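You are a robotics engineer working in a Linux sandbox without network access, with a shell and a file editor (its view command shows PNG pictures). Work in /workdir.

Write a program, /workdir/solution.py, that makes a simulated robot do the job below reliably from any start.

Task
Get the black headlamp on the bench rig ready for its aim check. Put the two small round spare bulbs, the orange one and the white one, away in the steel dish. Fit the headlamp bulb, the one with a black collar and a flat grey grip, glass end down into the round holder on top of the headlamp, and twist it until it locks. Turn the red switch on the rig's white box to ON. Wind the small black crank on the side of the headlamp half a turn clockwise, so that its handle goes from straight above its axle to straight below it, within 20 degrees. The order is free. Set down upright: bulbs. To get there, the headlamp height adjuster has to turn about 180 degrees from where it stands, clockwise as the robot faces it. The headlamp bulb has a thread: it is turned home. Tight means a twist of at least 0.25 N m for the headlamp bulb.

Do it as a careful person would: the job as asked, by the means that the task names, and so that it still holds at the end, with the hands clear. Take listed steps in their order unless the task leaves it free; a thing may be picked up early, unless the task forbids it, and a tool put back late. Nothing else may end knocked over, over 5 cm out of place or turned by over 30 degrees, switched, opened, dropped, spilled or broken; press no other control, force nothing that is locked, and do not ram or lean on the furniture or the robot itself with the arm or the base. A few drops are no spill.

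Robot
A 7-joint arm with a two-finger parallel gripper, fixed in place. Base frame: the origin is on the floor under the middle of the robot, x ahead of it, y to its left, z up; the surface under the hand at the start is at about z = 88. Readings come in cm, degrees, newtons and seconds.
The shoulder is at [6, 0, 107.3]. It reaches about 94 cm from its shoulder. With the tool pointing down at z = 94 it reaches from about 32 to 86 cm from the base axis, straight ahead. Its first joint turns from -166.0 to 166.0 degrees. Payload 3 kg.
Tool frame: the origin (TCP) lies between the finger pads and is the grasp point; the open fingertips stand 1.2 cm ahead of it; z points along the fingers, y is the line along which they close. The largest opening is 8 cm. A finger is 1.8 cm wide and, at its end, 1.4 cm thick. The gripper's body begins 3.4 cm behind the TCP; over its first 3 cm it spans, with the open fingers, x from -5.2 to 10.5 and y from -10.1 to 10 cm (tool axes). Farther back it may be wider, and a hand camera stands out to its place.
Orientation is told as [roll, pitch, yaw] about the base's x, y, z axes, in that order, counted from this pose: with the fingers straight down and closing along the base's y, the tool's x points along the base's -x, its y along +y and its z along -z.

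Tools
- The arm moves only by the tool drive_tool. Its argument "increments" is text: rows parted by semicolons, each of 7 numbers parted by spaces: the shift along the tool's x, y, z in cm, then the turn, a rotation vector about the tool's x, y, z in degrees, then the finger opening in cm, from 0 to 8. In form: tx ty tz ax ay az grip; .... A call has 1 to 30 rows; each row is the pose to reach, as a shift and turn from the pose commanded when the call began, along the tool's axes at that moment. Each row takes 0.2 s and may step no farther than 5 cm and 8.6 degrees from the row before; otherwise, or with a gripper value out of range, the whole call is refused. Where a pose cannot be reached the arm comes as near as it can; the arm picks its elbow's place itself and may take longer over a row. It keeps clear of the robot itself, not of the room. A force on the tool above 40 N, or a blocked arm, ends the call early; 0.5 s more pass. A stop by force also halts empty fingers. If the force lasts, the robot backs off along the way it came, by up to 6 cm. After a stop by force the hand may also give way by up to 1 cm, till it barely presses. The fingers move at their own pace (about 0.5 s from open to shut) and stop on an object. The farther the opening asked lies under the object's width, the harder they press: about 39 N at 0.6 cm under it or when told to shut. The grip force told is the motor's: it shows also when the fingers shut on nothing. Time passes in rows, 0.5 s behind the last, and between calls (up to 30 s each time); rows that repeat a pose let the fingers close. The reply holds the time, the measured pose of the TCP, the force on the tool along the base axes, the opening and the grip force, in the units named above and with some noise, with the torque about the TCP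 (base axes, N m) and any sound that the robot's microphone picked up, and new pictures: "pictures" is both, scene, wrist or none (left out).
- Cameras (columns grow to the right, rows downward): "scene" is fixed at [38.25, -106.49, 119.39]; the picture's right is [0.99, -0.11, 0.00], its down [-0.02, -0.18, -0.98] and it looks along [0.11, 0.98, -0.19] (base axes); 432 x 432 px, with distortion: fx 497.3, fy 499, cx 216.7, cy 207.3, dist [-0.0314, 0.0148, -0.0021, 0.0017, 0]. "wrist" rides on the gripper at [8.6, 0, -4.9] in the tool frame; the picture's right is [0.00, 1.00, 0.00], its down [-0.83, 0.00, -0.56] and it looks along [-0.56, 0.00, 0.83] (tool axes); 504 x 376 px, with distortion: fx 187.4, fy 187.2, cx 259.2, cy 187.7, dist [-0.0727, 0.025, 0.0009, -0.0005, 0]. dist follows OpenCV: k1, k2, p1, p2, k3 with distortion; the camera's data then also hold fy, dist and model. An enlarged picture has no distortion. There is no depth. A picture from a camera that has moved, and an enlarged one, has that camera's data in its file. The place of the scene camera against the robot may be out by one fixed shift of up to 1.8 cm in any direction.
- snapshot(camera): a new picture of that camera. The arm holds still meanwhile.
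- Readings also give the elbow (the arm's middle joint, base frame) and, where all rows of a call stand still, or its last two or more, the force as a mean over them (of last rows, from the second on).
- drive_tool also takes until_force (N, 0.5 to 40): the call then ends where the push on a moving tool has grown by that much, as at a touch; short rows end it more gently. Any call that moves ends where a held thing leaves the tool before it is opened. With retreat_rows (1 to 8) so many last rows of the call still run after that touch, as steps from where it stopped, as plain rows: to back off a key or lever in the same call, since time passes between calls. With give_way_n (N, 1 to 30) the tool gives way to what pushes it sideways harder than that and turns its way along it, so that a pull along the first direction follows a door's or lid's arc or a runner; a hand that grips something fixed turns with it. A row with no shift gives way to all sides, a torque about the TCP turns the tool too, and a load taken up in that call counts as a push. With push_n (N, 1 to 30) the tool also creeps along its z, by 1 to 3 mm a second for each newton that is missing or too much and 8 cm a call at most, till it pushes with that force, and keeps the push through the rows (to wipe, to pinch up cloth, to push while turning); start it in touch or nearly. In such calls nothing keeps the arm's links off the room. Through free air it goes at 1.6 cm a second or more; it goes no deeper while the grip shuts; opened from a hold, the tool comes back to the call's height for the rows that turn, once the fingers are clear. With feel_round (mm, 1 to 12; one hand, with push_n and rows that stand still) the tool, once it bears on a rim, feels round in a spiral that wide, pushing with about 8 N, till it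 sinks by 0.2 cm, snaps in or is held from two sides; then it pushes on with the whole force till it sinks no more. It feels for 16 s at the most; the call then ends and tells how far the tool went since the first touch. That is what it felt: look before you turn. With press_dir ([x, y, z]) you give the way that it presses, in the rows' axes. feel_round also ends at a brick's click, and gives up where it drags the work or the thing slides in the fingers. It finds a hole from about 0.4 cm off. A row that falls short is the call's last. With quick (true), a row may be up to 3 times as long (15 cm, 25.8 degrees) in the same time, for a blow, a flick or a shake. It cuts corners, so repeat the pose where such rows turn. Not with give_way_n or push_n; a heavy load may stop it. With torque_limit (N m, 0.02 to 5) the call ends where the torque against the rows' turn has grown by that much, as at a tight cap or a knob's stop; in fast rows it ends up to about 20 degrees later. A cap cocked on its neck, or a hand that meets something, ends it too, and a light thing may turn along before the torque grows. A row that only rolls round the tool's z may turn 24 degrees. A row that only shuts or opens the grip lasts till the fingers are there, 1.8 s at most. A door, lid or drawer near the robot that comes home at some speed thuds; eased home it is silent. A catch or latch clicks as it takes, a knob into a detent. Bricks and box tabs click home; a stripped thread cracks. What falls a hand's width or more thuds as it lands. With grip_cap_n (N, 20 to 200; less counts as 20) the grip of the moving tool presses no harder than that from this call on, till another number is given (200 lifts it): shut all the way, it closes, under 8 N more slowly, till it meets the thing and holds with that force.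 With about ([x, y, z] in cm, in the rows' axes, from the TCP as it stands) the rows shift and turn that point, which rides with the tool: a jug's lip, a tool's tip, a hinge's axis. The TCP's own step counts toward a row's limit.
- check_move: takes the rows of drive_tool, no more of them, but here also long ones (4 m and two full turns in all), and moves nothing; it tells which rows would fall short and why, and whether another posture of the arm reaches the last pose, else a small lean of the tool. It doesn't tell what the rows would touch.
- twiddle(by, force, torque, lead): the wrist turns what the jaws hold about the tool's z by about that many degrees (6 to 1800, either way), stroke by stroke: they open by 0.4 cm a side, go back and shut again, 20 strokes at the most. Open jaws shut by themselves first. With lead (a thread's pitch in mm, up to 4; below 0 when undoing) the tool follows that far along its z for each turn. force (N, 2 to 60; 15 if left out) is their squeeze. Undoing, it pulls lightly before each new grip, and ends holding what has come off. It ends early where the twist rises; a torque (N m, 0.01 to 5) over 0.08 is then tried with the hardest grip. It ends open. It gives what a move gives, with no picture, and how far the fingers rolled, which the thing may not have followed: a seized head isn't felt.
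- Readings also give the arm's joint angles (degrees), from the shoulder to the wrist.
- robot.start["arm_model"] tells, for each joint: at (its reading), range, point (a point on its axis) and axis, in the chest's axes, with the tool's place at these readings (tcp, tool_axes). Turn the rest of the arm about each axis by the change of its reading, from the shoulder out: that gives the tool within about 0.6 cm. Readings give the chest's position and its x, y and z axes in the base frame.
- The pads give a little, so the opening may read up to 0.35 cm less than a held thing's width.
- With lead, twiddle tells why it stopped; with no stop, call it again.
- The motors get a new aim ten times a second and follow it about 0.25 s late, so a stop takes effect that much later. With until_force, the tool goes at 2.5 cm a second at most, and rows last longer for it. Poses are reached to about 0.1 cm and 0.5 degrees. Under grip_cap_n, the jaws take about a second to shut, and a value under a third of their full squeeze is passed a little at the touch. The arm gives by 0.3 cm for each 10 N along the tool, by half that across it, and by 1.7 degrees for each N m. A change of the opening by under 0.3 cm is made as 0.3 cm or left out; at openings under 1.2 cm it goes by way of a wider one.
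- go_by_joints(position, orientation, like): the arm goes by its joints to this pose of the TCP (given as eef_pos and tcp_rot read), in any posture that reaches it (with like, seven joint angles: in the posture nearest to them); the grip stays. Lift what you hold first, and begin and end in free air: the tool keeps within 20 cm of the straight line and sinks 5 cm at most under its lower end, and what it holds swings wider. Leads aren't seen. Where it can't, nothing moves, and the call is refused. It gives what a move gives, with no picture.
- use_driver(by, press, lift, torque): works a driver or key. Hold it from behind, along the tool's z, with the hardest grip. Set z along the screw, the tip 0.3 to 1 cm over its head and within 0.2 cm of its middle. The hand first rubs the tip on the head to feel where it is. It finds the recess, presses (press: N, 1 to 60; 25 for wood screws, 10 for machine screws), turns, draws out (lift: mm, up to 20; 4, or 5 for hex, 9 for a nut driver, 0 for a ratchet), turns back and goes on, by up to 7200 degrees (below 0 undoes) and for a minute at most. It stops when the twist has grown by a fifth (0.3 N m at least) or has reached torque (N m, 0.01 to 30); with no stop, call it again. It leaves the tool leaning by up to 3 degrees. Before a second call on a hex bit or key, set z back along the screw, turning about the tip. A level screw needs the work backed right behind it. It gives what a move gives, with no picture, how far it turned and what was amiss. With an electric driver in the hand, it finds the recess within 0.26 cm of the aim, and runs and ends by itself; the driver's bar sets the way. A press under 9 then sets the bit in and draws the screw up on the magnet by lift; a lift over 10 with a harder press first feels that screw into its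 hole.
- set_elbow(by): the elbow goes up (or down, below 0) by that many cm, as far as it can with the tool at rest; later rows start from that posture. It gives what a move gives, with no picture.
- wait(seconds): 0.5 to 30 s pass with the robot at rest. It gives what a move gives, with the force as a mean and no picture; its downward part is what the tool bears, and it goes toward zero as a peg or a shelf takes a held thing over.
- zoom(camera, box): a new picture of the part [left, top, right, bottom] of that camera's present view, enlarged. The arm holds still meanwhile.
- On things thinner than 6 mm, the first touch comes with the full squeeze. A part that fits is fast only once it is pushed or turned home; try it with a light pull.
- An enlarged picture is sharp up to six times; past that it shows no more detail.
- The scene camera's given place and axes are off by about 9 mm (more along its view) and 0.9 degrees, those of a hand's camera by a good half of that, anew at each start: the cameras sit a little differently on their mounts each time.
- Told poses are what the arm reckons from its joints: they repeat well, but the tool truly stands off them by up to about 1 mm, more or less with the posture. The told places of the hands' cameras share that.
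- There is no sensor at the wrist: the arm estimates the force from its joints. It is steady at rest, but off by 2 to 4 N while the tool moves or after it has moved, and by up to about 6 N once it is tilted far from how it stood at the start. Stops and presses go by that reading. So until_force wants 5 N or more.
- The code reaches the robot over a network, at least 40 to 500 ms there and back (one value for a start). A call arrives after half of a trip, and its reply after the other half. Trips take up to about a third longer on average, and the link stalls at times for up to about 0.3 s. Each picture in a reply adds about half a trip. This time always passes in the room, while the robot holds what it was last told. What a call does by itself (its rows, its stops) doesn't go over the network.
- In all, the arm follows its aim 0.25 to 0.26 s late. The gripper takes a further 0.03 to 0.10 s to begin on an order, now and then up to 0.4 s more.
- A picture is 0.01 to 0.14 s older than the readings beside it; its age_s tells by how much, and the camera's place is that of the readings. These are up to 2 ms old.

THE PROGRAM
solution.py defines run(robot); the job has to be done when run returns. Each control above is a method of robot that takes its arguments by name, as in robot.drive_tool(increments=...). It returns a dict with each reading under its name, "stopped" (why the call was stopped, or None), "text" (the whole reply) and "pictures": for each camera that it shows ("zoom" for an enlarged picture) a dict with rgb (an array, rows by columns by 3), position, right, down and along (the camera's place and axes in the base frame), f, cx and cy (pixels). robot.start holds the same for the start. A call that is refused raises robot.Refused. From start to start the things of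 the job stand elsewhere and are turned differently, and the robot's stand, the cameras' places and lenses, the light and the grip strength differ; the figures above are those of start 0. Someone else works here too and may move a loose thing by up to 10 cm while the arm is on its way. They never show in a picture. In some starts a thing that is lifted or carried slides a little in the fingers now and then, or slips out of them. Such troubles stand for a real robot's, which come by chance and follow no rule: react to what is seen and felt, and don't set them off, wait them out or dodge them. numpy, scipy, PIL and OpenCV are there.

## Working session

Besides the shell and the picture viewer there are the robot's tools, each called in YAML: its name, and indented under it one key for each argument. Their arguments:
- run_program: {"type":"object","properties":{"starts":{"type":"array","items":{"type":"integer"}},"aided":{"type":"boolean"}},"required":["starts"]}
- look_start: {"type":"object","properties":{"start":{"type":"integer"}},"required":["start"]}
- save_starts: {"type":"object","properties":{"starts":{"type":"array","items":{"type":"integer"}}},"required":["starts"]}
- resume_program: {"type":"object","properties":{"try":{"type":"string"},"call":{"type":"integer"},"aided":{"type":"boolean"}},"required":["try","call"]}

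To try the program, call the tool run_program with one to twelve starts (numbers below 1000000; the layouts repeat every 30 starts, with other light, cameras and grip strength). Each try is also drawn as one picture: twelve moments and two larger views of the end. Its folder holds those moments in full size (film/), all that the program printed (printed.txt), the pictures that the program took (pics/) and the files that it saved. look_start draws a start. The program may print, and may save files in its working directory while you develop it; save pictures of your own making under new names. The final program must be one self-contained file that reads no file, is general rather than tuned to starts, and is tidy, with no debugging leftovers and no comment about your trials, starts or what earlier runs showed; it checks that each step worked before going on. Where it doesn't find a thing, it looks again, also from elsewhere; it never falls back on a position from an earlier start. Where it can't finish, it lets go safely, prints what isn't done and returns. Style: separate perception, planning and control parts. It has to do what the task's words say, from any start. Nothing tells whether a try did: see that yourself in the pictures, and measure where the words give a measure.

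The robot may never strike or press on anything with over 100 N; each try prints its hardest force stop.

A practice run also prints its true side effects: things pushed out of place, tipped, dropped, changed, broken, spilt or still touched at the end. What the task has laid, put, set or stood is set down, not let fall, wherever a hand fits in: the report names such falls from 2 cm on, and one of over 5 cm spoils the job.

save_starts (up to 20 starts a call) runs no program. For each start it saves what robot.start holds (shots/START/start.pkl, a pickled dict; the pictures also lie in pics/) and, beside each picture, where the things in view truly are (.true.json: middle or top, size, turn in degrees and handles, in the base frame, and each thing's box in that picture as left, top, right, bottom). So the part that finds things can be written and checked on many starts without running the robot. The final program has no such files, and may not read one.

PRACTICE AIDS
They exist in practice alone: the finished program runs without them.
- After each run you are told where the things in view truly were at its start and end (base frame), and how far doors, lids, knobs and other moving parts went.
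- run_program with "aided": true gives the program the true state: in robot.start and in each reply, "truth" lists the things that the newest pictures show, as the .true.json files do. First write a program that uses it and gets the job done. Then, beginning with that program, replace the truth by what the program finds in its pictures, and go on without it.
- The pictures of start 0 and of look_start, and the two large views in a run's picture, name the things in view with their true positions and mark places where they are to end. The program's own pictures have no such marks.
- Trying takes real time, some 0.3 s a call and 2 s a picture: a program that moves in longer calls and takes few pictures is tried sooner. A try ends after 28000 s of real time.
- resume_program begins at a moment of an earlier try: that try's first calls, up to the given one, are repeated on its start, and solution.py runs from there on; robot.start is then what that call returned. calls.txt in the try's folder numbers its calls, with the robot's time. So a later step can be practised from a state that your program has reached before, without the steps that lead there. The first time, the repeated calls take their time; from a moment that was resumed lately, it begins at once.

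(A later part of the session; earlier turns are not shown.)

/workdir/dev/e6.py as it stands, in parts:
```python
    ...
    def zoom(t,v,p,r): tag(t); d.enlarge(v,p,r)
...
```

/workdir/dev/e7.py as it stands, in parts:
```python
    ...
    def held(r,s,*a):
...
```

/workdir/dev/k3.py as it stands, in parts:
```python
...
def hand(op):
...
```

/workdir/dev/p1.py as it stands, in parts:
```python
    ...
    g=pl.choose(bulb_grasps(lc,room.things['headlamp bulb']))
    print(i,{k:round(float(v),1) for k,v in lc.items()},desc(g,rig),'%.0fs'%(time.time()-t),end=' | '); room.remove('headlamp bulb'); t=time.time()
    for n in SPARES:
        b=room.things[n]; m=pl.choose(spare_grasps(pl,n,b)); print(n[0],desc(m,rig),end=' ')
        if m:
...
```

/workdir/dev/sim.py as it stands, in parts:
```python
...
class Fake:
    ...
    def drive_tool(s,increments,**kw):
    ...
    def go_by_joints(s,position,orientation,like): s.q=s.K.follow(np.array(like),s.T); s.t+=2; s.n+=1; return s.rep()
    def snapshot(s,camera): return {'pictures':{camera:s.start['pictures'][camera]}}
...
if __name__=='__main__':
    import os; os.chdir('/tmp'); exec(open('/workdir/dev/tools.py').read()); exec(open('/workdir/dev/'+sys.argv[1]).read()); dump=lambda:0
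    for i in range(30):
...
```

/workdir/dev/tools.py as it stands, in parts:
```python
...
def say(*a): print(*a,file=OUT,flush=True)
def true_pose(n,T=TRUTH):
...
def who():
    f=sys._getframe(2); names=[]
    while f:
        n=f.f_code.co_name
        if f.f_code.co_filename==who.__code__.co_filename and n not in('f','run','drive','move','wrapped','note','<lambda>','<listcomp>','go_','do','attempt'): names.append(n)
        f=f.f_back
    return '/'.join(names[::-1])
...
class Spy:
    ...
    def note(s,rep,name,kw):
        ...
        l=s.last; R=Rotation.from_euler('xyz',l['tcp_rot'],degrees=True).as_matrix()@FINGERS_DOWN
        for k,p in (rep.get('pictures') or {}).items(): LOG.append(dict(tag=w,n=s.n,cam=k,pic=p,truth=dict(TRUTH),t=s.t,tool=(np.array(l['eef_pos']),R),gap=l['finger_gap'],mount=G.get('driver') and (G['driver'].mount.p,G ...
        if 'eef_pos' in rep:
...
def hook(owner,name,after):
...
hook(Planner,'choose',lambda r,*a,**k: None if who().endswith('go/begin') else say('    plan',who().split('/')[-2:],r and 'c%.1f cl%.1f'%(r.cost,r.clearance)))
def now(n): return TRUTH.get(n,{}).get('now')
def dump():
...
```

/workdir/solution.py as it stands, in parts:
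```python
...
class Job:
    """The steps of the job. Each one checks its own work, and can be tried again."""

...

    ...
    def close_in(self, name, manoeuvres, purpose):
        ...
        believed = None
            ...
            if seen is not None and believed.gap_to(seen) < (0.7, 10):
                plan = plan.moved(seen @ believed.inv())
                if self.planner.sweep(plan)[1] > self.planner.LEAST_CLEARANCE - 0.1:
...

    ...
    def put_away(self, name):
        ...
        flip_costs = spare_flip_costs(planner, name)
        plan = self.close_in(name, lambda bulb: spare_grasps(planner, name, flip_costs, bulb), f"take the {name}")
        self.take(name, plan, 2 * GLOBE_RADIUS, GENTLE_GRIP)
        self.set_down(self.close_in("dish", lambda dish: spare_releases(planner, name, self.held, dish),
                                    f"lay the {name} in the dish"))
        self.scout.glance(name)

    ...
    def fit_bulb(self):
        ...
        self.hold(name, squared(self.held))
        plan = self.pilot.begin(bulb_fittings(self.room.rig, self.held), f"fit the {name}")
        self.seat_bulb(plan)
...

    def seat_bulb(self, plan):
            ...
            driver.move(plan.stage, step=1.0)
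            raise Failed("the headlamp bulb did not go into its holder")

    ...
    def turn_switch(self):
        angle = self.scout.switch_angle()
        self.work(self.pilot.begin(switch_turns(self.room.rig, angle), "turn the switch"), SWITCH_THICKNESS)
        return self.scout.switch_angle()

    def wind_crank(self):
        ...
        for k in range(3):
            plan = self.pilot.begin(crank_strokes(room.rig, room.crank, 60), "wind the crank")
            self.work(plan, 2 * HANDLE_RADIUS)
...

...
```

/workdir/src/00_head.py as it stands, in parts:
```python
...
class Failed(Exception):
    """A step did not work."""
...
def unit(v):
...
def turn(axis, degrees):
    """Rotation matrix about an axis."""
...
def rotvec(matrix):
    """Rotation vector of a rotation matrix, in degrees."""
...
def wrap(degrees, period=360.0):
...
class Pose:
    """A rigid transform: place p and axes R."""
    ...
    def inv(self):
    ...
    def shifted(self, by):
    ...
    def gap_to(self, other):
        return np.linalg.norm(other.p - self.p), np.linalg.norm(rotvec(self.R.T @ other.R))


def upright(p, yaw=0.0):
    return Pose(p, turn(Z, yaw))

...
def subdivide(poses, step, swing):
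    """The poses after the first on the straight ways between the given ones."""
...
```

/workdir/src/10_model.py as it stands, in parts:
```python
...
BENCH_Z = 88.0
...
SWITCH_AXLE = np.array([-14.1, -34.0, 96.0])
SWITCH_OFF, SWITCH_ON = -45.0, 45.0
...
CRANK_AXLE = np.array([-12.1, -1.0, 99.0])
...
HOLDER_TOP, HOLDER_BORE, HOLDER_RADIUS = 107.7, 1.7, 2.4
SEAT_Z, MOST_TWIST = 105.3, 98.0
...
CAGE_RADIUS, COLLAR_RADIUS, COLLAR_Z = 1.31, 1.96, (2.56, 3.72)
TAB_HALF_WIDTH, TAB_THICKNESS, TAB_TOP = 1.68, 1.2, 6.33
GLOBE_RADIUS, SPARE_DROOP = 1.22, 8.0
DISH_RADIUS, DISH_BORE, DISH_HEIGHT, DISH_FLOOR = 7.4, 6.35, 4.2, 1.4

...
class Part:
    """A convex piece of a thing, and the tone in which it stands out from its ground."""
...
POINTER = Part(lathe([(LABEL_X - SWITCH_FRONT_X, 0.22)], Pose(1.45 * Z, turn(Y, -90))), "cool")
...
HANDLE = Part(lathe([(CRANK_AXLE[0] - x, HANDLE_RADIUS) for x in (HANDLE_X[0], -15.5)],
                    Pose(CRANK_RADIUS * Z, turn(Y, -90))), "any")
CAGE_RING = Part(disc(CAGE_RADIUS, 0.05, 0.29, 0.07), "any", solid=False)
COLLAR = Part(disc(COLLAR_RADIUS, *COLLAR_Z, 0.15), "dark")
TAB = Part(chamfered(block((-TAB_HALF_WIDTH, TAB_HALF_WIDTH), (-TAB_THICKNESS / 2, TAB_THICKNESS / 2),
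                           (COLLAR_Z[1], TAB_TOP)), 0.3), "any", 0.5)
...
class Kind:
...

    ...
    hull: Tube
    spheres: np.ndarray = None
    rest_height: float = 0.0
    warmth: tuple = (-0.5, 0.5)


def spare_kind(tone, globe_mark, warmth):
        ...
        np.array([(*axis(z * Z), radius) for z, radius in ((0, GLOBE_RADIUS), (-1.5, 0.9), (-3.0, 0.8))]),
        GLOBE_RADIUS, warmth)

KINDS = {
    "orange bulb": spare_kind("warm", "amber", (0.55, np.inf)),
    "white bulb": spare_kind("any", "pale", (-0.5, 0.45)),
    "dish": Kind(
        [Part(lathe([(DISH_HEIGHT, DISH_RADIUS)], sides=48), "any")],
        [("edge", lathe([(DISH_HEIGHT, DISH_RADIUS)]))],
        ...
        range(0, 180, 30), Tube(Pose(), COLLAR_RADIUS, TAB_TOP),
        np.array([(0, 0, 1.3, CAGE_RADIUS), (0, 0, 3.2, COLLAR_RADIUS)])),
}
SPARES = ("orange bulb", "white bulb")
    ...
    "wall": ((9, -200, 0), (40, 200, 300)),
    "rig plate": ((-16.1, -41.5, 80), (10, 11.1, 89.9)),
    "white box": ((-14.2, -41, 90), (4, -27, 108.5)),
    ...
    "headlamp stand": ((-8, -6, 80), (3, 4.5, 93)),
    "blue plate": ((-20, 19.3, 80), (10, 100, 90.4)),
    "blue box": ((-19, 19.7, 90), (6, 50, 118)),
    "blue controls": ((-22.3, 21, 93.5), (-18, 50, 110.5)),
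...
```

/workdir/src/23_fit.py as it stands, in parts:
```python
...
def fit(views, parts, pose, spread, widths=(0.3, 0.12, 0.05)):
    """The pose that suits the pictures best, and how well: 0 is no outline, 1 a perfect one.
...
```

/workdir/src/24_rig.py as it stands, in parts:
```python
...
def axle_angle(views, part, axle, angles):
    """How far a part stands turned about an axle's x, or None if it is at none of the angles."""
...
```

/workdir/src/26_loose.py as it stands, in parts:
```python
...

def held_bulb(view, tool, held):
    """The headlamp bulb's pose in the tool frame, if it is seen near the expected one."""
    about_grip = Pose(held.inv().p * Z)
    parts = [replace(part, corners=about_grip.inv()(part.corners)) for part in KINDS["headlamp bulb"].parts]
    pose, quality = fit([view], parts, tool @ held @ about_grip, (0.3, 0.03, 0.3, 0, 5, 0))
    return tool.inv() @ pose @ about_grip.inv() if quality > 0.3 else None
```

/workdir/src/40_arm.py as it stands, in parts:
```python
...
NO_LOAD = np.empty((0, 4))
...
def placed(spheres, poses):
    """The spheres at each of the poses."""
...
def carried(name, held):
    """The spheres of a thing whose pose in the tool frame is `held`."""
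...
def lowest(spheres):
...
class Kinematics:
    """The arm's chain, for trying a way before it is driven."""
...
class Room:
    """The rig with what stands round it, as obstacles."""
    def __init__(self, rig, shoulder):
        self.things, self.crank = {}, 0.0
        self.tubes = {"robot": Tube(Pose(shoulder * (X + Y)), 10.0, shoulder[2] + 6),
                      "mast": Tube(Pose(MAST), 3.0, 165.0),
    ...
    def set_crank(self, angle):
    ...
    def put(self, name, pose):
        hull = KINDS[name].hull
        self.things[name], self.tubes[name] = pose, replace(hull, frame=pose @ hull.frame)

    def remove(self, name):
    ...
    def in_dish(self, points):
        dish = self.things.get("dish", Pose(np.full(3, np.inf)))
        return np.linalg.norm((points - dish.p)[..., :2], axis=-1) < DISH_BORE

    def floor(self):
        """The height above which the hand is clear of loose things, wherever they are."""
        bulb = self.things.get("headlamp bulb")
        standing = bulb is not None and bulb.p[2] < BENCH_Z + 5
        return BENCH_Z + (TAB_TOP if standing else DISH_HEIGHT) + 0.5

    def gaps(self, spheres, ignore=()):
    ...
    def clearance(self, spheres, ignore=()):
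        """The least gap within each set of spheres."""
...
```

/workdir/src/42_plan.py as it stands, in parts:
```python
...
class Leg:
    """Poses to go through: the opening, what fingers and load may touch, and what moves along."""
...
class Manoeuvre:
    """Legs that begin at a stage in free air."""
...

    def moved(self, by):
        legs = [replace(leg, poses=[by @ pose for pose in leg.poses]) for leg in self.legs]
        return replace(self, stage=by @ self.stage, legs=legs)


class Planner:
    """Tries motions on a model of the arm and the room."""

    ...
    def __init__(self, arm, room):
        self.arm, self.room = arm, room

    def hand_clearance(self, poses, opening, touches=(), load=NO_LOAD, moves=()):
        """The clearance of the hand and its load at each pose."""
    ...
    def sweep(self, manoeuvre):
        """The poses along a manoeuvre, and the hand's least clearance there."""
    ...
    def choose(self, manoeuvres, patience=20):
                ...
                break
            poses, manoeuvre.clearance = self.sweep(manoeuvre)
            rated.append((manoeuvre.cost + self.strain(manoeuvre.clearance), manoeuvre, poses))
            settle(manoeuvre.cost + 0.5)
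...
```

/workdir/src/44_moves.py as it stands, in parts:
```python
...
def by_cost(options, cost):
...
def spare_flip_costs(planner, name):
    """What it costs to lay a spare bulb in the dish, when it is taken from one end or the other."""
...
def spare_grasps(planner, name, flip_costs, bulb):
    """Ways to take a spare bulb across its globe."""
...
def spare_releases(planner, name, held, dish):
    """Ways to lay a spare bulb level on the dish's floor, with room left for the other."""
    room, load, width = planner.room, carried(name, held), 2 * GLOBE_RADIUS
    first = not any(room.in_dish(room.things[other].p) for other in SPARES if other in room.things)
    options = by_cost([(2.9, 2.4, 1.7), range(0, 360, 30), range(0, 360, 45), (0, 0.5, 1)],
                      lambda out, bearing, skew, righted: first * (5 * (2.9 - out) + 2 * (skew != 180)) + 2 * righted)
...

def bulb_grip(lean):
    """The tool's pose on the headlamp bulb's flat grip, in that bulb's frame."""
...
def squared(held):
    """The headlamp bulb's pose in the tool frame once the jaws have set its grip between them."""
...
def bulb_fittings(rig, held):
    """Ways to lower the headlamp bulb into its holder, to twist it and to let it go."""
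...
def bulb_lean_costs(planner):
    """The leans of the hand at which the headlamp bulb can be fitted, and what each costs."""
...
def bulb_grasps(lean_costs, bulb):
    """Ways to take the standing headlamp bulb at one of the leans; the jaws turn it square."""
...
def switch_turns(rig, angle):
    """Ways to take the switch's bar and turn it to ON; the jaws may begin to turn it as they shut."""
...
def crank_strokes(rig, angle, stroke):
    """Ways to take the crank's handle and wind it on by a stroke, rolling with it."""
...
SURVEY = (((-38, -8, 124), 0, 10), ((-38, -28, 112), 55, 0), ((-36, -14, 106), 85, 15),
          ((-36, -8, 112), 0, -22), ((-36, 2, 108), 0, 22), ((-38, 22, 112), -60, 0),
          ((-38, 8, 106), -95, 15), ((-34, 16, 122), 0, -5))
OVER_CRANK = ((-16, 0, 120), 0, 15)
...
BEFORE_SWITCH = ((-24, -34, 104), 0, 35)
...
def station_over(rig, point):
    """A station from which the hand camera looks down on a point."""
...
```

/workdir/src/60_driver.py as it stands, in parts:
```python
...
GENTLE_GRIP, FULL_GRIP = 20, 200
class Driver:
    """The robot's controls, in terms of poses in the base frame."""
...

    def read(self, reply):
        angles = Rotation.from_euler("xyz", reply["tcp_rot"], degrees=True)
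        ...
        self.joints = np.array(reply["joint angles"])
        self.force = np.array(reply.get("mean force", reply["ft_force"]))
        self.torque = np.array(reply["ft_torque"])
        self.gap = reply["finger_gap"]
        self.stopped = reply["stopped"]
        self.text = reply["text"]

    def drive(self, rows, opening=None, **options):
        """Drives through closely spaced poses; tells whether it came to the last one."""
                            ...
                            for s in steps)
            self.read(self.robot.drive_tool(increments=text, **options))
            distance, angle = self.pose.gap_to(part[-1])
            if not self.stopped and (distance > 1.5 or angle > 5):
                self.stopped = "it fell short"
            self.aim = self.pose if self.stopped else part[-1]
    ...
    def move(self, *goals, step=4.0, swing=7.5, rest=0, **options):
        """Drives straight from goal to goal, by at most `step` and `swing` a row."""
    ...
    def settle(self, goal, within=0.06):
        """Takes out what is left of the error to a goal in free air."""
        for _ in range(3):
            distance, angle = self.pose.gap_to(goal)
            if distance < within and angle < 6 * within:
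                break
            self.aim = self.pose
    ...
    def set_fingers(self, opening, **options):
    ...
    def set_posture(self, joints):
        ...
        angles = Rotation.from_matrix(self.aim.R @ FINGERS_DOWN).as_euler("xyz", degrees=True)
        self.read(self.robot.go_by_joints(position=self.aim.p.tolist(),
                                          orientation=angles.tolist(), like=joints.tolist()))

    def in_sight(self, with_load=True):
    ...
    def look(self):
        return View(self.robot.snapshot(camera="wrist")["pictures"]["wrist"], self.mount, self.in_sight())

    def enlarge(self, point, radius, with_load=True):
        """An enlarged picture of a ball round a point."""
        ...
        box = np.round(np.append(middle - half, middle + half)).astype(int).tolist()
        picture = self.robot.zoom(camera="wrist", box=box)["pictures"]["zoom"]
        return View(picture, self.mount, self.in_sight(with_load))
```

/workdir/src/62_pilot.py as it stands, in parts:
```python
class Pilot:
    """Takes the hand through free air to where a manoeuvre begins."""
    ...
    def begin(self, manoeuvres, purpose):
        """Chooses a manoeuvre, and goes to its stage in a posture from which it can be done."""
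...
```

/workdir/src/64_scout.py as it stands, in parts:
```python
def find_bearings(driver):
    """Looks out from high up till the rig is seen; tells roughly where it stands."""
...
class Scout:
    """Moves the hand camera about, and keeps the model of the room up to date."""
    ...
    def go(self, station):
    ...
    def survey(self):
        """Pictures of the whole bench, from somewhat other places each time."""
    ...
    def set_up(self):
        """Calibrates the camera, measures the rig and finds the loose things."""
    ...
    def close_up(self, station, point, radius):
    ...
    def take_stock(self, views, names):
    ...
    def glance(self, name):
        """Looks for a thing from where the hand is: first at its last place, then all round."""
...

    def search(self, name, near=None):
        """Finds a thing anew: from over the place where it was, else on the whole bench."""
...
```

run_program:
  starts: [2]
  aided: true

```text
start 2: the program ran to its end; ended at 64 s after 33 calls; force stops 0; side effects: none; picture: runs/013_start2/film.png
truly, at the start (base frame, cm): indicator bulb middle [35.1, 29.5, 89.2], turned -45.0 degrees; steel parts dish middle [53.6, 14.4, 90.1], turned 167.0 degrees; brake light bulb middle [15.6, 45.7, 89.2], turned 135.0 degrees; headlamp bulb holder middle [61.5, 54.4, 106.4], turned 135.0 degrees; headlamp rig switch middle [74.7, 19.6, 96.0], turned to 0.0 degrees (shut 0.0, open 90.0); headlamp height adjuster middle [50.6, 42.1, 101.3], turned to -0.0 degrees (shut 0.0, open 360.0); headlamp bulb middle [42.4, 28.3, 91.1], turned -45.0 degrees
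truly, at the end (base frame, cm): indicator bulb middle [35.1, 29.5, 89.2], turned -45.0 degrees; steel parts dish middle [53.6, 14.4, 90.1], turned 167.0 degrees; brake light bulb middle [15.6, 45.7, 89.2], turned 135.0 degrees; headlamp bulb holder middle [61.5, 54.4, 106.4], turned 135.0 degrees; headlamp rig switch middle [74.7, 19.6, 96.0], turned to 0.0 degrees (shut 0.0, open 90.0); headlamp height adjuster middle [50.6, 42.1, 101.3], turned to 0.0 degrees (shut 0.0, open 360.0); alternator load dial middle [29.8, 57.4, 97.0], turned to 0.0 degrees (shut 0.0, open 120.0); alternator rig switch middle [23.1, 64.1, 97.0], turned to 0.0 degrees (shut 0.0, open 90.0); headlamp bulb middle [42.4, 28.3, 91.1], turned -45.0 degrees; headlamp reflector middle [66.2, 45.9, 99.0], turned to 0.0 degrees (shut 0.0, open 360.0); bulb drawer middle [15.0, 60.2, 68.7], slid to 0.0 (shut 0.0, open 40.0); pulley drawer middle [51.7, 23.5, 68.7], slid to 0.0 (shut 0.0, open 40.0)
truly, parts that move: headlamp rig switch turns from 0 (shut) to 90 (open) degrees: 0 at the start, 0 to 0 on the way, 0 at the end; headlamp height adjuster turns from 0 (shut) to 360 (open) degrees: -0 at the start, -0 to -0 on the way, 0 at the end; alternator load dial turns from 0 (shut) to 120 (open) degrees: 0 at the start, 0 to 0 on the way, 0 at the end; belt tension knob turns from 0 (shut) to 90 (open) degrees: -0 at the start, -0 to -0 on the way, -0 at the end; alternator rig switch turns from 0 (shut) to 90 (open) degrees: 0 at the start, 0 to 0 on the way, 0 at the end; headlamp reflector turns from 0 (shut) to 360 (open) degrees: -0 at the start, -0 to -0 on the way, 0 at the end; belt guard turns from 0 (shut) to 100 (open) degrees: 0 at the start, 0 to 0 on the way, 0 at the end; bulb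 drawer slides from 0 (shut) to 400 (open) mm: 0 at the start, 0 to 0 on the way, 0 at the end
```

```bash
cd /workdir && grep -E 'PROBE|SKIP|EARLY|stopped|Trace|Error' runs/013_start2/out.txt | cut -c1-220 | sed 's/  */ /g'
```

```text
4 11s probe dr [-16.01 17.51 110.02] az90 l45 F [ 0. -5. -2.] T [ 0.42 0.06 -0.03] g 1.02 0.0 stopped in row 10: the force on the tool changed by as much as was asked; the commanded pose now lies on the row's line, as 
PROBE tip-box side hi True [-16.01 17.51 110.02] {'blue box': (0.84, [-0.5, -1.5, 0.8])}
9 19s probe dr [-16.02 13.8 107.94] az90 l0 F [-1. -3. -1.] T [ 0.41 -0. 0.06] g 1.02 0.1 stopped in row 6: the force on the tool changed by as much as was asked; the commanded pose now lies on the row's line, as fa
PROBE block-box side hi True [-16.02 13.8 107.94] {'blue box': (0.6, [-4.9, 1.9, -4.5])}
14 26s probe dr [-15.98 15.65 104.06] az90 l20 F [ 0. -3. -1.] T [0.37 0.06 0.03] g 1.02 0.1 stopped in row 9: the force on the tool changed by as much as was asked; the commanded pose now lies on the row's line, as far
PROBE block-box side lean20 True [-15.98 15.65 104.06] {'blue box': (0.6, [-4.9, 1.8, -4.5])}
19 34s probe dr [ -8.98 15.66 108. ] az90 l20 F [-1. -3. -2.] T [ 0.24 -0.13 -0.09] g 1.02 0.0 stopped in row 9: the force on the tool changed by as much as was asked; the commanded pose now lies on the row's line, as 
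PROBE block-box side lean20 deep True [ -8.98 15.66 108. ] {'blue box': (0.61, [-4.9, -1.9, -4.5])}
SKIP tip-blue plate the hand has no room to tip-blue plate
26 49s probe dr [-14.99 11.87 90. ] az90 l0 F [-1. 3. -0.] T [-0.35 -0.13 -0.07] g 1.02 0.5 stopped in row 13: the force on the tool changed by as much as was asked; the commanded pose now lies on the row's line, as 
PROBE tip-rig plate True [-14.99 11.87 90. ] {'bench': (0.74, [-0.5, 1.5, 0.8]), 'rig plate': (-0.27, [0.4, -1.2, -0.1]), 'headlamp': (0.69, [2.1, -5.6, -12.7])}
31 61s probe dr [-15.02 10.49 94.08] az90 l0 F [-1. 3. -2.] T [-0.24 -0.06 -0.16] g 1.02 0.1 stopped in row 21: the force on the tool changed by as much as was asked; the commanded pose now lies on the row's line, as 
PROBE body-headlamp True [-15.02 10.49 94.08] {'headlamp': (0.21, [2.1, -5.6, -12.7]), 'hub': (-0.05, [10.4, -0.8, -6.3]), 'handle': (0.71, [9.5, 0.8, -7.6])}
```

```bash
cd /workdir && python3 - <<'EOF'
def sub(f,a,b):
    s=open(f).read(); assert s.count(a)==1,(f,a,s.count(a)); open(f,'w').write(s.replace(a,b))
f='src/00_head.py'
sub(f,'''        return np.linalg.norm(other.p - self.p), np.linalg.norm(rotvec(self.R.T @ other.R))
''','''        return np.linalg.norm(other.p - self.p), np.linalg.norm(rotvec(self.R.T @ other.R))

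    def is_near(self, other, distance, angle):
        return bool(np.all(np.less(self.gap_to(other), (distance, angle))))
''')
f='src/10_model.py'
sub(f,'"blue plate": ((-20, 19.3, 80)','"blue plate": ((-20, 19, 80)')
sub(f,'"blue box": ((-19, 19.7, 90)','"blue box": ((-19, 19, 90)')
sub(f,'(10, 11.1, 89.9)','(10, 11, 89.9)')
sub(f,'7.4, 6.35, 4.2, 1.4','7.4, 6.2, 4.2, 1.4')
sub(f,'''    spheres: np.ndarray = None
''','''    spheres: np.ndarray = None
    grip_width: float = 0.0
''')
sub(f,'''        GLOBE_RADIUS, warmth)''','''        2 * GLOBE_RADIUS, GLOBE_RADIUS, warmth)''')
sub(f,'''(0, 0, 3.2, COLLAR_RADIUS)])),''','''(0, 0, 3.2, COLLAR_RADIUS)]), TAB_THICKNESS),''')
f='src/26_loose.py'
s=open(f).read(); s=s[:s.index('def held_bulb')]+'''def held_bulb(view, tool, held):
    """The headlamp bulb's pose in the tool frame, or None; it may have slid between the pads."""
    middle = held(3 * Z)
    along = unit((middle - tool.inv()(view.pose.p)) * (X + Z))
    sight = Pose(middle, np.column_stack([np.cross(Y, along), Y, along]))
    inside = sight.inv() @ held
    parts = [Part(inside(part.corners), "any", solid=part.solid) for part in (CAGE_RING, COLLAR, TAB)]
    fits = []
    for aside in (0, 0.7, -0.7):
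        rough, _ = fit([view], parts, tool @ sight @ Pose(aside * X), (0.4, 0.05, 0.3, 0, 3, 0), (0.3, 0.15))
        fits.append(fit([view], parts, rough, (0.06, 0.04, 0.3, 0, 2, 0), (0.1, 0.06, 0.04)))
    pose, quality = max(fits, key=lambda found: found[1])
    return tool.inv() @ pose @ inside if quality > 0.45 else None
'''
open(f,'w').write(s)
f='src/40_arm.py'
sub(f,'''        self.things, self.crank = {}, 0.0
''','''        self.things, self.last_places, self.crank = {}, {}, 0.0
''')
sub(f,'''        hull = KINDS[name].hull
        self.things[name], self.tubes[name] = pose, replace(hull, frame=pose @ hull.frame)
''','''        """Notes where a thing is; the dish takes along what lies in it."""
        if name == "dish":
            for spare in filter(self.is_put_away, SPARES):
                self.put(spare, self.things[spare].shifted(pose.p - self.last_places["dish"]))
        hull = KINDS[name].hull
        self.things[name], self.tubes[name] = pose, replace(hull, frame=pose @ hull.frame)
        self.last_places[name] = pose.p
''')
sub(f,'''        dish = self.things.get("dish", Pose(np.full(3, np.inf)))
        return np.linalg.norm((points - dish.p)[..., :2], axis=-1) < DISH_BORE
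''','''        dish = self.last_places.get("dish", np.full(3, np.inf))
        return np.linalg.norm((points - dish)[..., :2], axis=-1) < DISH_BORE

    def is_put_away(self, name):
        return name in self.things and bool(self.in_dish(self.things[name].p))
''')
sub(f,'''        standing = bulb is not None and bulb.p[2] < BENCH_Z + 5
        return BENCH_Z + (TAB_TOP if standing else DISH_HEIGHT) + 0.5
''','''        fitted = bulb is not None and bulb.p[2] > SEAT_Z - 1
        return BENCH_Z + (DISH_HEIGHT if fitted else TAB_TOP) + 0.5
''')
f='src/42_plan.py'
sub(f,'''        self.arm, self.room = arm, room
''','''        self.arm, self.room = arm, room
        self.snags = []
''')
sub(f,'''                break
            poses, manoeuvre.clearance''','''                break
            if any(manoeuvre.stage.is_near(stage, 0.5, 4) for stage in self.snags):
                continue
            poses, manoeuvre.clearance''')
sub(f,'''    """Tries motions on a model of the arm and the room."""''','''    """Tries motions on a model of the arm and the room; it shuns the stages in `snags`."""''')
f='src/44_moves.py'
sub(f,'''    first = not any(room.in_dish(room.things[other].p) for other in SPARES if other in room.things)
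''','''    first = not any(map(room.is_put_away, SPARES))
''')
sub(f,'''def bulb_grip(lean):''','''def bench_rests(room, name, held):
    """Ways to set a held thing down on a free part of the bench."""
    kind, load = KINDS[name], carried(name, held)
    options = by_cost([(-28, -33, -38), range(-20, 31, 5), range(0, 360, 45)],
                      lambda x, y, yaw: ((x + 33) / 8) ** 2 + ((y - 5) / 15) ** 2)
    for cost, x, y, yaw in options:
        place = room.rig @ upright((x, y, BENCH_Z + kind.rest_height), yaw)
        if room.clearance(np.array([[*place.p, 4.0]]), ("bench",)) > 0 and not room.in_dish(place.p):
            tool = place @ held.inv()
            stage = tool.shifted((room.floor() + 0.3 - BENCH_Z) * Z)
            yield Manoeuvre(stage, [Leg([tool], kind.grip_width, ("bench",), load),
                                    Leg([stage], kind.grip_width + 2, ("bench",))], cost)


def bulb_grip(lean):''')
f='src/60_driver.py'
sub(f,'''            self.read(self.robot.drive_tool(increments=text, **options))
            distance, angle = self.pose.gap_to(part[-1])
            if not self.stopped and (distance > 1.5 or angle > 5):
''','''            self.read(self.call("drive_tool", increments=text, **options))
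            if not self.stopped and not self.pose.is_near(part[-1], 1.5, 6):
''')
sub(f,'''    def read(self, reply):''','''    def call(self, control, **arguments):
        try:
            return getattr(self.robot, control)(**arguments)
        except self.robot.Refused as refusal:
            raise Failed(f"{control} was refused ({refusal})") from None

    def read(self, reply):''')
sub(f,'''        self.force = np.array(reply.get("mean force", reply["ft_force"]))
        self.torque = np.array(reply["ft_torque"])
''','')
sub(f,'''        self.text = reply["text"]
''','')
sub(f,'''            distance, angle = self.pose.gap_to(goal)
            if distance < within and angle < 6 * within:
''','''            if self.pose.is_near(goal, within, 6 * within):
''')
sub(f,'''        self.read(self.robot.go_by_joints(position=self.aim.p.tolist(),
                                          orientation=angles.tolist(), like=joints.tolist()))
''','''        self.read(self.call("go_by_joints", position=self.aim.p.tolist(),
                            orientation=angles.tolist(), like=joints.tolist()))
        if self.stopped:
            self.aim = self.pose
            raise Failed(f"the elbow stopped on its way ({self.stopped})")
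''')
sub(f,'''self.robot.snapshot(camera="wrist")''','''self.call("snapshot", camera="wrist")''')
sub(f,'''self.robot.zoom(camera="wrist", box=box)''','''self.call("zoom", camera="wrist", box=box)''')
f='src/64_scout.py'
s=open(f).read(); s=s[:s.index('    def search(self')]+'''    def search(self, name):
        """Finds a thing anew: from over the place where it last was, else on the whole bench."""
        room = self.room
        if name in room.last_places:
            self.go(station_over(room.rig, room.last_places[name]))
            self.glance(name)
        for _ in range(2):
            if name not in room.things:
                self.take_stock(self.survey(), [name])
        if name not in room.things:
            raise Failed(f"the {name} was not found")

    def bulb_in_hand(self, held):
        """How the headlamp bulb now sits in the fingers, or None."""
        driver = self.driver
        return held_bulb(driver.enlarge((driver.pose @ held)(3 * Z), 4.5, with_load=False), driver.pose, held)

    def read_angle(self, what, station, part, axle, angles):
        """How far a part stands turned about its axle; it is looked at from up to three places."""
        place, azimuth, lean = station
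        reach = np.linalg.norm(part.corners, axis=1).max()
        for aside in (0, 4, -4):
            view = self.close_up((place + aside * Y, azimuth, lean), axle - 3 * X, max(reach - 3, 5))
            angle = axle_angle([view], part, self.room.rig @ Pose(axle), angles)
            if angle is not None:
                return angle
        raise Failed(f"the {what} could not be made out")

    def switch_angle(self):
        return self.read_angle("switch", BEFORE_SWITCH, POINTER, SWITCH_AXLE, (SWITCH_OFF, -15, 15, SWITCH_ON))

    def crank_angle(self):
        room = self.room
        angle = self.read_angle("crank", OVER_CRANK, HANDLE, CRANK_AXLE, room.crank + np.arange(-30, 31, 15))
        room.set_crank(room.crank + wrap(angle - room.crank))
        return room.crank
'''
open(f,'w').write(s)
EOF
cat > src/66_handler.py <<'EOF'


class Handler:
    """Takes, carries and sets down loose things, and works levers."""

    def __init__(self, scout):
        self.scout, self.pilot, self.driver = scout, scout.pilot, scout.driver
        self.planner, self.room = scout.pilot.planner, scout.room
        self.holding, self.held = None, None

    def close_in(self, name, manoeuvres, purpose):
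        """Goes to the stage of a manoeuvre at a thing, and fits it to what is seen from there."""
        for _ in range(5):
            if name not in self.room.things:
                self.scout.search(name)
            believed = self.room.things[name]
            plan = self.pilot.begin(manoeuvres(believed), purpose)
            seen = self.scout.glance(name)
            if seen is not None and believed.is_near(seen, 0.7, 8):
                plan = plan.moved(seen @ believed.inv())
                if self.planner.sweep(plan)[1] > self.planner.LEAST_CLEARANCE - 0.1:
                    return plan
        raise Failed(f"the {name} is not where it seemed to be")

    def reach(self, plan):
        """Feels its way along a manoeuvre's first leg, with the fingers open."""
        leg = plan.legs[0]
        self.driver.set_fingers(leg.opening)
        if not self.driver.move(*leg.poses, step=0.5, until_force=8):
            self.planner.snags.append(plan.stage)
            self.back_out(plan)
            raise Failed("the hand met something on its way in")

    def back_out(self, plan):
        """Goes back toward the stage, no higher than it has to with a load."""
        driver = self.driver
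        way = subdivide([plan.stage, *plan.legs[0].poses], 0.5, 4.0)[::-1] + [plan.stage]
        way = way[np.argmin([driver.aim.gap_to(pose)[0] for pose in way]):]
        if self.holding:
            free = self.planner.hand_clearance(way, driver.gap, load=driver.load) > 1.5
            free &= lowest(placed(driver.load, way)) > self.room.floor()
            way = way[:np.append(free, True).argmax() + 1]
        driver.move(*way[2::2], way[-1], step=1.1)

    def take(self, name, plan, squeeze):
        driver = self.driver
        self.reach(plan)
        driver.set_fingers(0, grip_cap_n=squeeze)
        if abs(driver.gap - KINDS[name].grip_width) > 0.4:
            driver.set_fingers(plan.legs[0].opening)
            self.back_out(plan)
            raise Failed(f"the fingers missed the {name}")
        self.hold(name, driver.pose.inv() @ self.room.things[name])
        self.room.remove(name)
        self.back_out(plan)
        self.check_hold()

    def hold(self, name, held):
        self.holding, self.held = name, held
        self.driver.load = carried(name, held) if name else NO_LOAD

    def check_hold(self):
        """Fails if the fingers have lost what they held, and notes where that was."""
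        name, driver = self.holding, self.driver
        if name and driver.gap < KINDS[name].grip_width / 2:
            self.room.last_places[name] = (driver.pose @ self.held).p
            self.hold(None, None)
            raise Failed(f"the {name} slipped out of the fingers")

    def release(self, opening):
        self.check_hold()
        self.driver.set_fingers(opening)
        self.room.put(self.holding, self.driver.pose @ self.held)
        self.hold(None, None)

    def set_down(self, plan):
        """Lowers what is held onto its place, lets it go and rises."""
        driver, (down, up) = self.driver, plan.legs
        driver.move(*down.poses, step=0.3, until_force=7)
        if not driver.pose.is_near(down.poses[-1], 1.6, 10):
            self.planner.snags.append(plan.stage)
            driver.move(plan.stage, step=1.0)
            raise Failed(f"the {self.holding} did not come down on its place")
        self.release(up.opening)
        driver.move(*up.poses, step=1.0)

    def lay_aside(self):
        """Sets what is held down on the bench."""
        rests = bench_rests(self.room, self.holding, self.held)
        self.set_down(self.pilot.begin(rests, f"set the {self.holding} down"))

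    def work(self, plan):
        """Takes a lever, follows its arc, lets it go and backs off; tells how far it turned."""
        driver, (approach, arc, _) = self.driver, plan.legs
        self.reach(plan)
        driver.set_fingers(0, grip_cap_n=FULL_GRIP)
        start = driver.pose
        if abs(driver.gap - arc.opening) < 0.6:
            driver.move(*arc.poses, step=0.5, swing=5)
        turned = rotvec(driver.pose.R @ start.R.T) @ self.room.rig.R[:, 0]
        driver.set_fingers(approach.opening)
        driver.move(driver.aim @ Pose(-5.5 * Z), step=1.0)
        return turned
EOF
cat > src/70_job.py <<'EOF'


class Job:
    """The steps of the job. Each one checks its own work, and can be tried again."""

    ROUNDS, TRIES = 3, 3

    def __init__(self, scout):
        self.scout, self.handler, self.pilot = scout, Handler(scout), scout.pilot
        self.driver, self.planner, self.room = scout.driver, scout.pilot.planner, scout.room
        self.steps = {
            "fit the headlamp bulb": self.fit_bulb,
            "put the orange bulb away": functools.partial(self.put_away, "orange bulb"),
            "put the white bulb away": functools.partial(self.put_away, "white bulb"),
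            "turn the switch to ON": self.turn_switch,
            "wind the crank": self.wind_crank,
        }

    def carry_out(self):
        """Does the steps and comes back to those that fail; tells which are left undone."""
        undone = list(self.steps)
        for _ in range(self.ROUNDS):
            undone = [title for title in undone if not self.attempt(title)]
            if not undone:
                break
        undone += [f"put the {name} away" for name in SPARES
                   if f"put the {name} away" not in undone and not self.attempt(f"put the {name} away")]
        self.free_the_hand()
        with contextlib.suppress(Failed):
            self.scout.go(SURVEY[0])
        return undone

    def attempt(self, title):
        for _ in range(self.TRIES):
            try:
                self.steps[title]()
                return True
            except Failed as trouble:
                print(f"Trying to {title}: {trouble}.")
                with contextlib.suppress(Failed):
                    self.handler.check_hold()
                if isinstance(trouble, Cramped):
                    self.free_the_hand()
        self.free_the_hand()
        return False

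    def free_the_hand(self):
        for _ in range(self.TRIES):
            with contextlib.suppress(Failed):
                self.handler.check_hold()
                if self.handler.holding:
                    self.handler.lay_aside()

    # ---- The spare bulbs ----

    def put_away(self, name):
        handler, planner, room = self.handler, self.planner, self.room
        if "dish" not in room.things:
            self.scout.search("dish")
        if handler.holding != name:
            if self.lies_in_dish(name):
                return
            self.pick_spare(name)
        handler.set_down(handler.close_in("dish", lambda dish: spare_releases(planner, name, handler.held, dish),
                                          f"lay the {name} in the dish"))
        if not self.lies_in_dish(name):
            raise Failed(f"the {name} lies outside the dish")

    def lies_in_dish(self, name):
        """Looks the dish and the bulb up, unless the bulb is known to lie elsewhere."""
        if self.room.is_put_away(name):
            self.scout.search("dish")
            self.scout.glance(name)
        if name not in self.room.things:
            self.scout.search(name)
        return self.room.is_put_away(name)

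    def pick_spare(self, name):
        flip_costs = spare_flip_costs(self.planner, name)
        plan = self.handler.close_in(name, lambda bulb: spare_grasps(self.planner, name, flip_costs, bulb),
                                     f"take the {name}")
        self.handler.take(name, plan, GENTLE_GRIP)

    # ---- The headlamp bulb ----

    def fit_bulb(self):
        name, handler = "headlamp bulb", self.handler
        if handler.holding != name:
            lean_costs = bulb_lean_costs(self.planner)
            plan = handler.close_in(name, lambda bulb: bulb_grasps(lean_costs, bulb), f"take the {name}")
            handler.take(name, plan, FULL_GRIP)
            handler.hold(name, squared(handler.held))
        plan = self.line_up_bulb()
        self.seat_bulb(plan)
        seated = self.driver.aim
        if not self.twist_bulb(seated):
            self.draw_bulb(seated)
            raise Failed(f"the {name} did not lock")
        handler.release(plan.legs[-1].opening)
        self.driver.move(self.driver.aim.shifted(4 * Z), step=1.0)

    def line_up_bulb(self):
        """Brings the bulb over the holder, going by how it is seen to sit in the fingers."""
        name, handler = "headlamp bulb", self.handler
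        for _ in range(4):
            believed = handler.held
            plan = self.pilot.begin(bulb_fittings(self.room.rig, believed), f"fit the {name}")
            seen = self.scout.bulb_in_hand(believed)
            if seen is None:
                break
            handler.hold(name, squared(seen))
            if handler.held.is_near(believed, 0.25, 2):
                return plan.regripped(believed @ handler.held.inv())
        handler.check_hold()
        handler.lay_aside()
        raise Failed(f"the {name} does not sit well in the fingers")

    def seat_bulb(self, plan):
        """Lowers the bulb till its collar rests on the holder, and rocks it into the thread."""
        driver, seated = self.driver, plan.legs[0].poses[0]
        driver.settle(seated.shifted((HOLDER_TOP + 0.4 - SEAT_Z) * Z))
        driver.move(driver.aim.shifted((SEAT_Z - HOLDER_TOP - 1.2) * Z), step=0.15, until_force=7)
        self.handler.check_hold()
        if driver.pose.p[2] > seated.p[2] + 0.5:
            driver.move(plan.stage, step=1.0)
            raise Failed("the headlamp bulb did not go into its holder")
        rest = seated.shifted((driver.pose.p[2] - seated.p[2]) * Z)
        driver.drive([rest.shifted(turn(Z, angle) @ (0.18 * X)) for angle in range(0, 361, 45)] + [rest])

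    def twist_bulb(self, seated):
        """Turns the bulb clockwise till it is so tight that it forces the jaws apart."""
        driver, snug = self.driver, self.driver.gap
        for angle in (*range(20, 81, 20), *np.arange(84, MOST_TWIST + 1, 2)):
            if not driver.move(seated.turned(Z, -angle, self.room.rig.p), swing=5, rest=1):
                break
            if driver.gap > snug + 0.08:
                return angle > 80
        return False

    def draw_bulb(self, seated):
        """Turns the bulb back under a light pull till it comes out of the holder."""
        driver, pulled = self.driver, seated.shifted(0.4 * Z)
        for _ in range(4):
            driver.move(driver.aim.shifted((pulled.p[2] - driver.aim.p[2]) * Z), pulled,
                        step=0.3, swing=3, torque_limit=0.6)
            if driver.move(driver.aim.shifted(4 * Z), step=0.3, until_force=12):
                return
        self.handler.release(TAB_THICKNESS + 2.4)
        driver.move(driver.aim.shifted(4 * Z), step=1.0)

    # ---- The switch and the crank ----

    def turn_switch(self):
        angle = self.scout.switch_angle()
        if angle < SWITCH_ON - 12:
            self.handler.work(self.pilot.begin(switch_turns(self.room.rig, angle), "turn the switch"))
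            if self.scout.switch_angle() < SWITCH_ON - 12:
                raise Failed("the switch does not point to ON")

    def wind_crank(self):
        room = self.room
        left = 180 - self.scout.crank_angle()
        strokes = int(np.ceil(abs(left) / 65)) if abs(left) > 8 else 0
        for _ in range(strokes):
            plan = self.pilot.begin(crank_strokes(room.rig, room.crank, left / strokes), "wind the crank")
            turned = self.handler.work(plan)
            room.set_crank(room.crank + turned)
            if abs(turned - left / strokes) > 8:
                raise Failed("the crank did not follow the hand")
        if strokes and abs(180 - self.scout.crank_angle()) > 8:
            raise Failed("the crank's handle is not straight below its axle")


def run(robot):
    driver, arm = Driver(robot), Kinematics(robot.start)
    try:
        room = Room(find_bearings(driver), arm.shoulder)
        scout = Scout(Pilot(driver, Planner(arm, room)))
        scout.set_up()
    except Failed as trouble:
        print(f"Nothing is done: {trouble}.")
        return
    undone = Job(scout).carry_out()
    print("Not done: " + "; ".join(undone) + "." if undone else "The headlamp is ready for its aim check.")
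EOF
python3 - <<'EOF'
def sub(f,a,b):
    s=open(f).read(); assert s.count(a)==1,(f,a,s.count(a)); open(f,'w').write(s.replace(a,b))
sub('/workdir/src/42_plan.py','''    def moved(self, by):
        legs = [replace(leg, poses=[by @ pose for pose in leg.poses]) for leg in self.legs]
        return replace(self, stage=by @ self.stage, legs=legs)
''','''    def moved(self, in_room=Pose(), in_hand=Pose()):
        """The same manoeuvre after its object has moved in the room or in the hand."""
        legs = [replace(leg, poses=[in_room @ pose @ in_hand.inv() for pose in leg.poses]) for leg in self.legs]
        return replace(self, stage=in_room @ self.stage @ in_hand.inv(), legs=legs)
''')
sub('/workdir/src/70_job.py','plan.regripped(believed @ handler.held.inv())','plan.moved(in_hand=handler.held @ believed.inv())')
sub('/workdir/src/66_handler.py','plan.moved(seen @ believed.inv())','plan.moved(in_room=seen @ believed.inv())')
f='/workdir/dev/tools.py'
sub(f,"'go_','do','attempt')","'go_','call','carry_out','attempt')")
sub(f,"def now(n)","""def _held(r,s,held):
    e=''
    if r is not None and 'headlamp bulb' in TRUTH: e='true-seen %s tilt %s'%(true_pose('headlamp bulb').p-(s.driver.pose@squared(r)).p,TRUTH['headlamp bulb']['tilt'])
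    say('   HELD',r and (held.inv()@r).p,r and rotvec((held.inv()@r).R),e)
hook(Scout,'bulb_in_hand',_held)
_print=print
def print(*a): say('PRINT',*a); _print(*a)
def now(n)""")
sub(f,"gap=l['finger_gap'],","gap=l['finger_gap'],joints=l['joint angles'],rig='room' in G and (G['room'].rig.p,G['room'].rig.R),")
s=open('/workdir/dev/p1.py').read().replace("spare_grasps(pl,n,b)","spare_grasps(pl,n,spare_flip_costs(pl,n),b)").replace("room.remove('headlamp bulb')","room.put('headlamp bulb',rig@upright((0,0,105.2)))")
open('/workdir/dev/p1.py','w').write(s)
EOF
(python3 dev/p1.py 0 1 5 7 8 11 > /tmp/a.txt 2>&1 &  python3 dev/p1.py 17 21 25 9 22 28 > /tmp/b.txt 2>&1; wait); cat /tmp/a.txt /tmp/b.txt
```

```text
0 {20: 0.6, 28: 1.3, 35: 2.5, 42: 3.7, 48: 4.8} c0.6 cl2.0 l20 a90 3s | o c6.9 cl2.6 l9 a-69 > c2.3 cl1.0 l10 a-99 | w c9.4 cl0.5 l18 a92 > c2.3 cl1.0 l18 a-91 | 3s 
    sw c1.3 cl1.4 l52 a0 crank c0.2 cl4.0 l44 a0, c0.2 cl3.7 l44 a0, c0.2 cl3.7 l44 a0, 
1 {20: 0.6, 28: 1.3, 35: 2.0, 42: 3.0, 48: 4.1} c0.6 cl2.0 l20 a90 1s | o c6.4 cl0.9 l18 a72 > c2.3 cl1.0 l18 a92 | w NONE 2s 
    sw c2.0 cl1.4 l52 a0 crank c0.2 cl4.0 l44 a0, c0.2 cl2.7 l44 a0, c1.1 cl3.3 l44 a0, 
5 {48: 9.2} c9.2 cl1.4 l48 a90 4s | o c2.0 cl2.4 l0 a-168 > c4.0 cl1.0 l0 a-152 | w NONE 4s 
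    sw c4.4 cl0.9 l44 a0 crank c0.9 cl4.0 l44 a0, c0.9 cl3.7 l44 a0, c0.9 cl3.7 l44 a0, 
7 {35: 2.6, 42: 3.7, 48: 4.6} c2.6 cl1.6 l34 a90 2s | o c1.3 cl2.4 l0 a50 > c2.3 cl1.0 l0 a-90 | w NONE 2s 
    sw c1.3 cl1.4 l52 a0 crank c0.0 cl4.0 l52 a0, c0.3 cl3.7 l52 a0, c0.2 cl3.7 l44 a0, 
8 {20: 0.6, 28: 1.3, 35: 2.2, 42: 3.2, 48: 4.4} c0.6 cl2.0 l20 a90 2s | o c1.4 cl2.4 l0 a76 > c2.3 cl1.0 l0 a-56 | w c9.3 cl1.3 l40 a-174 > c1.5 cl1.3 l20 a-106 | 2s 
    sw c2.3 cl0.9 l44 a0 crank c0.2 cl4.0 l44 a0, c0.2 cl3.0 l44 a0, c0.2 cl3.7 l44 a0, 
11 {20: 0.6, 28: 1.3, 35: 2.2, 42: 3.2, 48: 4.4} c0.6 cl2.0 l20 a90 2s | o c1.2 cl2.4 l0 a153 > c2.3 cl1.0 l0 a-21 | w c4.8 cl1.2 l12 a97 > c2.3 cl1.0 l12 a-12 | 2s 
    sw c4.2 cl0.5 l44 a0 crank c0.2 cl4.0 l44 a0, c0.2 cl3.7 l44 a0, c0.2 cl3.7 l44 a0, 
17 {28: 1.3, 35: 2.1, 42: 3.2, 48: 4.3} c1.3 cl1.8 l27 a90 2s | o c1.2 cl2.4 l0 a-66 > c2.3 cl1.0 l0 a13 | w c9.7 cl0.5 l18 a-60 > c2.3 cl1.0 l18 a-179 | 2s 
    sw c2.3 cl0.9 l44 a0 crank c0.2 cl4.0 l52 a0, c0.2 cl3.7 l44 a0, c0.2 cl3.7 l44 a0, 
21 {20: 0.6, 28: 1.3, 35: 2.2, 42: 3.2, 48: 4.4} c0.6 cl2.0 l20 a90 2s | o c3.5 cl1.0 l20 a-37 > c2.0 cl1.2 l10 a-86 | w c2.3 cl1.2 l0 a-14 > c4.0 cl0.8 l0 a-87 | 2s 
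    sw c2.3 cl0.9 l44 a0 crank c0.2 cl4.0 l44 a0, c0.2 cl3.7 l44 a0, c0.2 cl3.7 l44 a0, 
25 {20: 0.6, 28: 1.3, 35: 2.4, 42: 3.5, 48: 4.6} c0.6 cl2.0 l20 a90 2s | o c1.5 cl2.4 l0 a94 > c2.3 cl1.0 l0 a32 | w NONE 2s 
    sw c1.9 cl1.4 l52 a0 crank c0.3 cl4.0 l52 a0, c0.2 cl3.7 l44 a0, c0.2 cl3.7 l44 a0, 
9 {20: 0.6, 28: 1.3, 35: 2.4, 42: 3.5, 48: 4.6} c0.6 cl2.0 l20 a90 2s | o c1.2 cl2.4 l0 a-40 > c2.3 cl1.0 l0 a39 | w c3.8 cl1.3 l21 a-21 > c2.8 cl0.9 l21 a21 | 2s 
    sw c1.8 cl1.4 l52 a0 crank c0.3 cl4.0 l52 a0, c0.2 cl2.4 l44 a0, c0.2 cl3.1 l44 a0, 
22 {28: 1.3, 35: 2.1, 42: 3.2, 48: 4.3} c1.3 cl1.8 l27 a90 2s | o c1.5 cl1.8 l9 a56 > c2.3 cl1.0 l9 a41 | w c1.2 cl2.4 l0 a-48 > c2.3 cl1.0 l0 a41 | 2s 
    sw c2.3 cl0.9 l44 a0 crank c0.2 cl4.0 l52 a0, c0.2 cl3.7 l44 a0, c0.2 cl3.7 l44 a0, 
28 {28: 4.4, 35: 2.0, 42: 3.0, 48: 3.9} c2.0 cl1.6 l34 a90 2s | o c6.9 cl0.9 l30 a-25 > c2.3 cl1.0 l30 a17 | w c1.5 cl2.4 l0 a159 > c3.0 cl0.9 l0 a2 | 2s 
    sw c2.4 cl0.9 l44 a0 crank c0.2 cl4.0 l44 a0, c0.2 cl3.7 l44 a0, c0.6 cl3.7 l44 a0, 
```

```bash
cd /workdir && cat src/*.py dev/tools.py > solution.py && python3 -c "import solution" && rm -f out.txt
```

```text
(no output)
```

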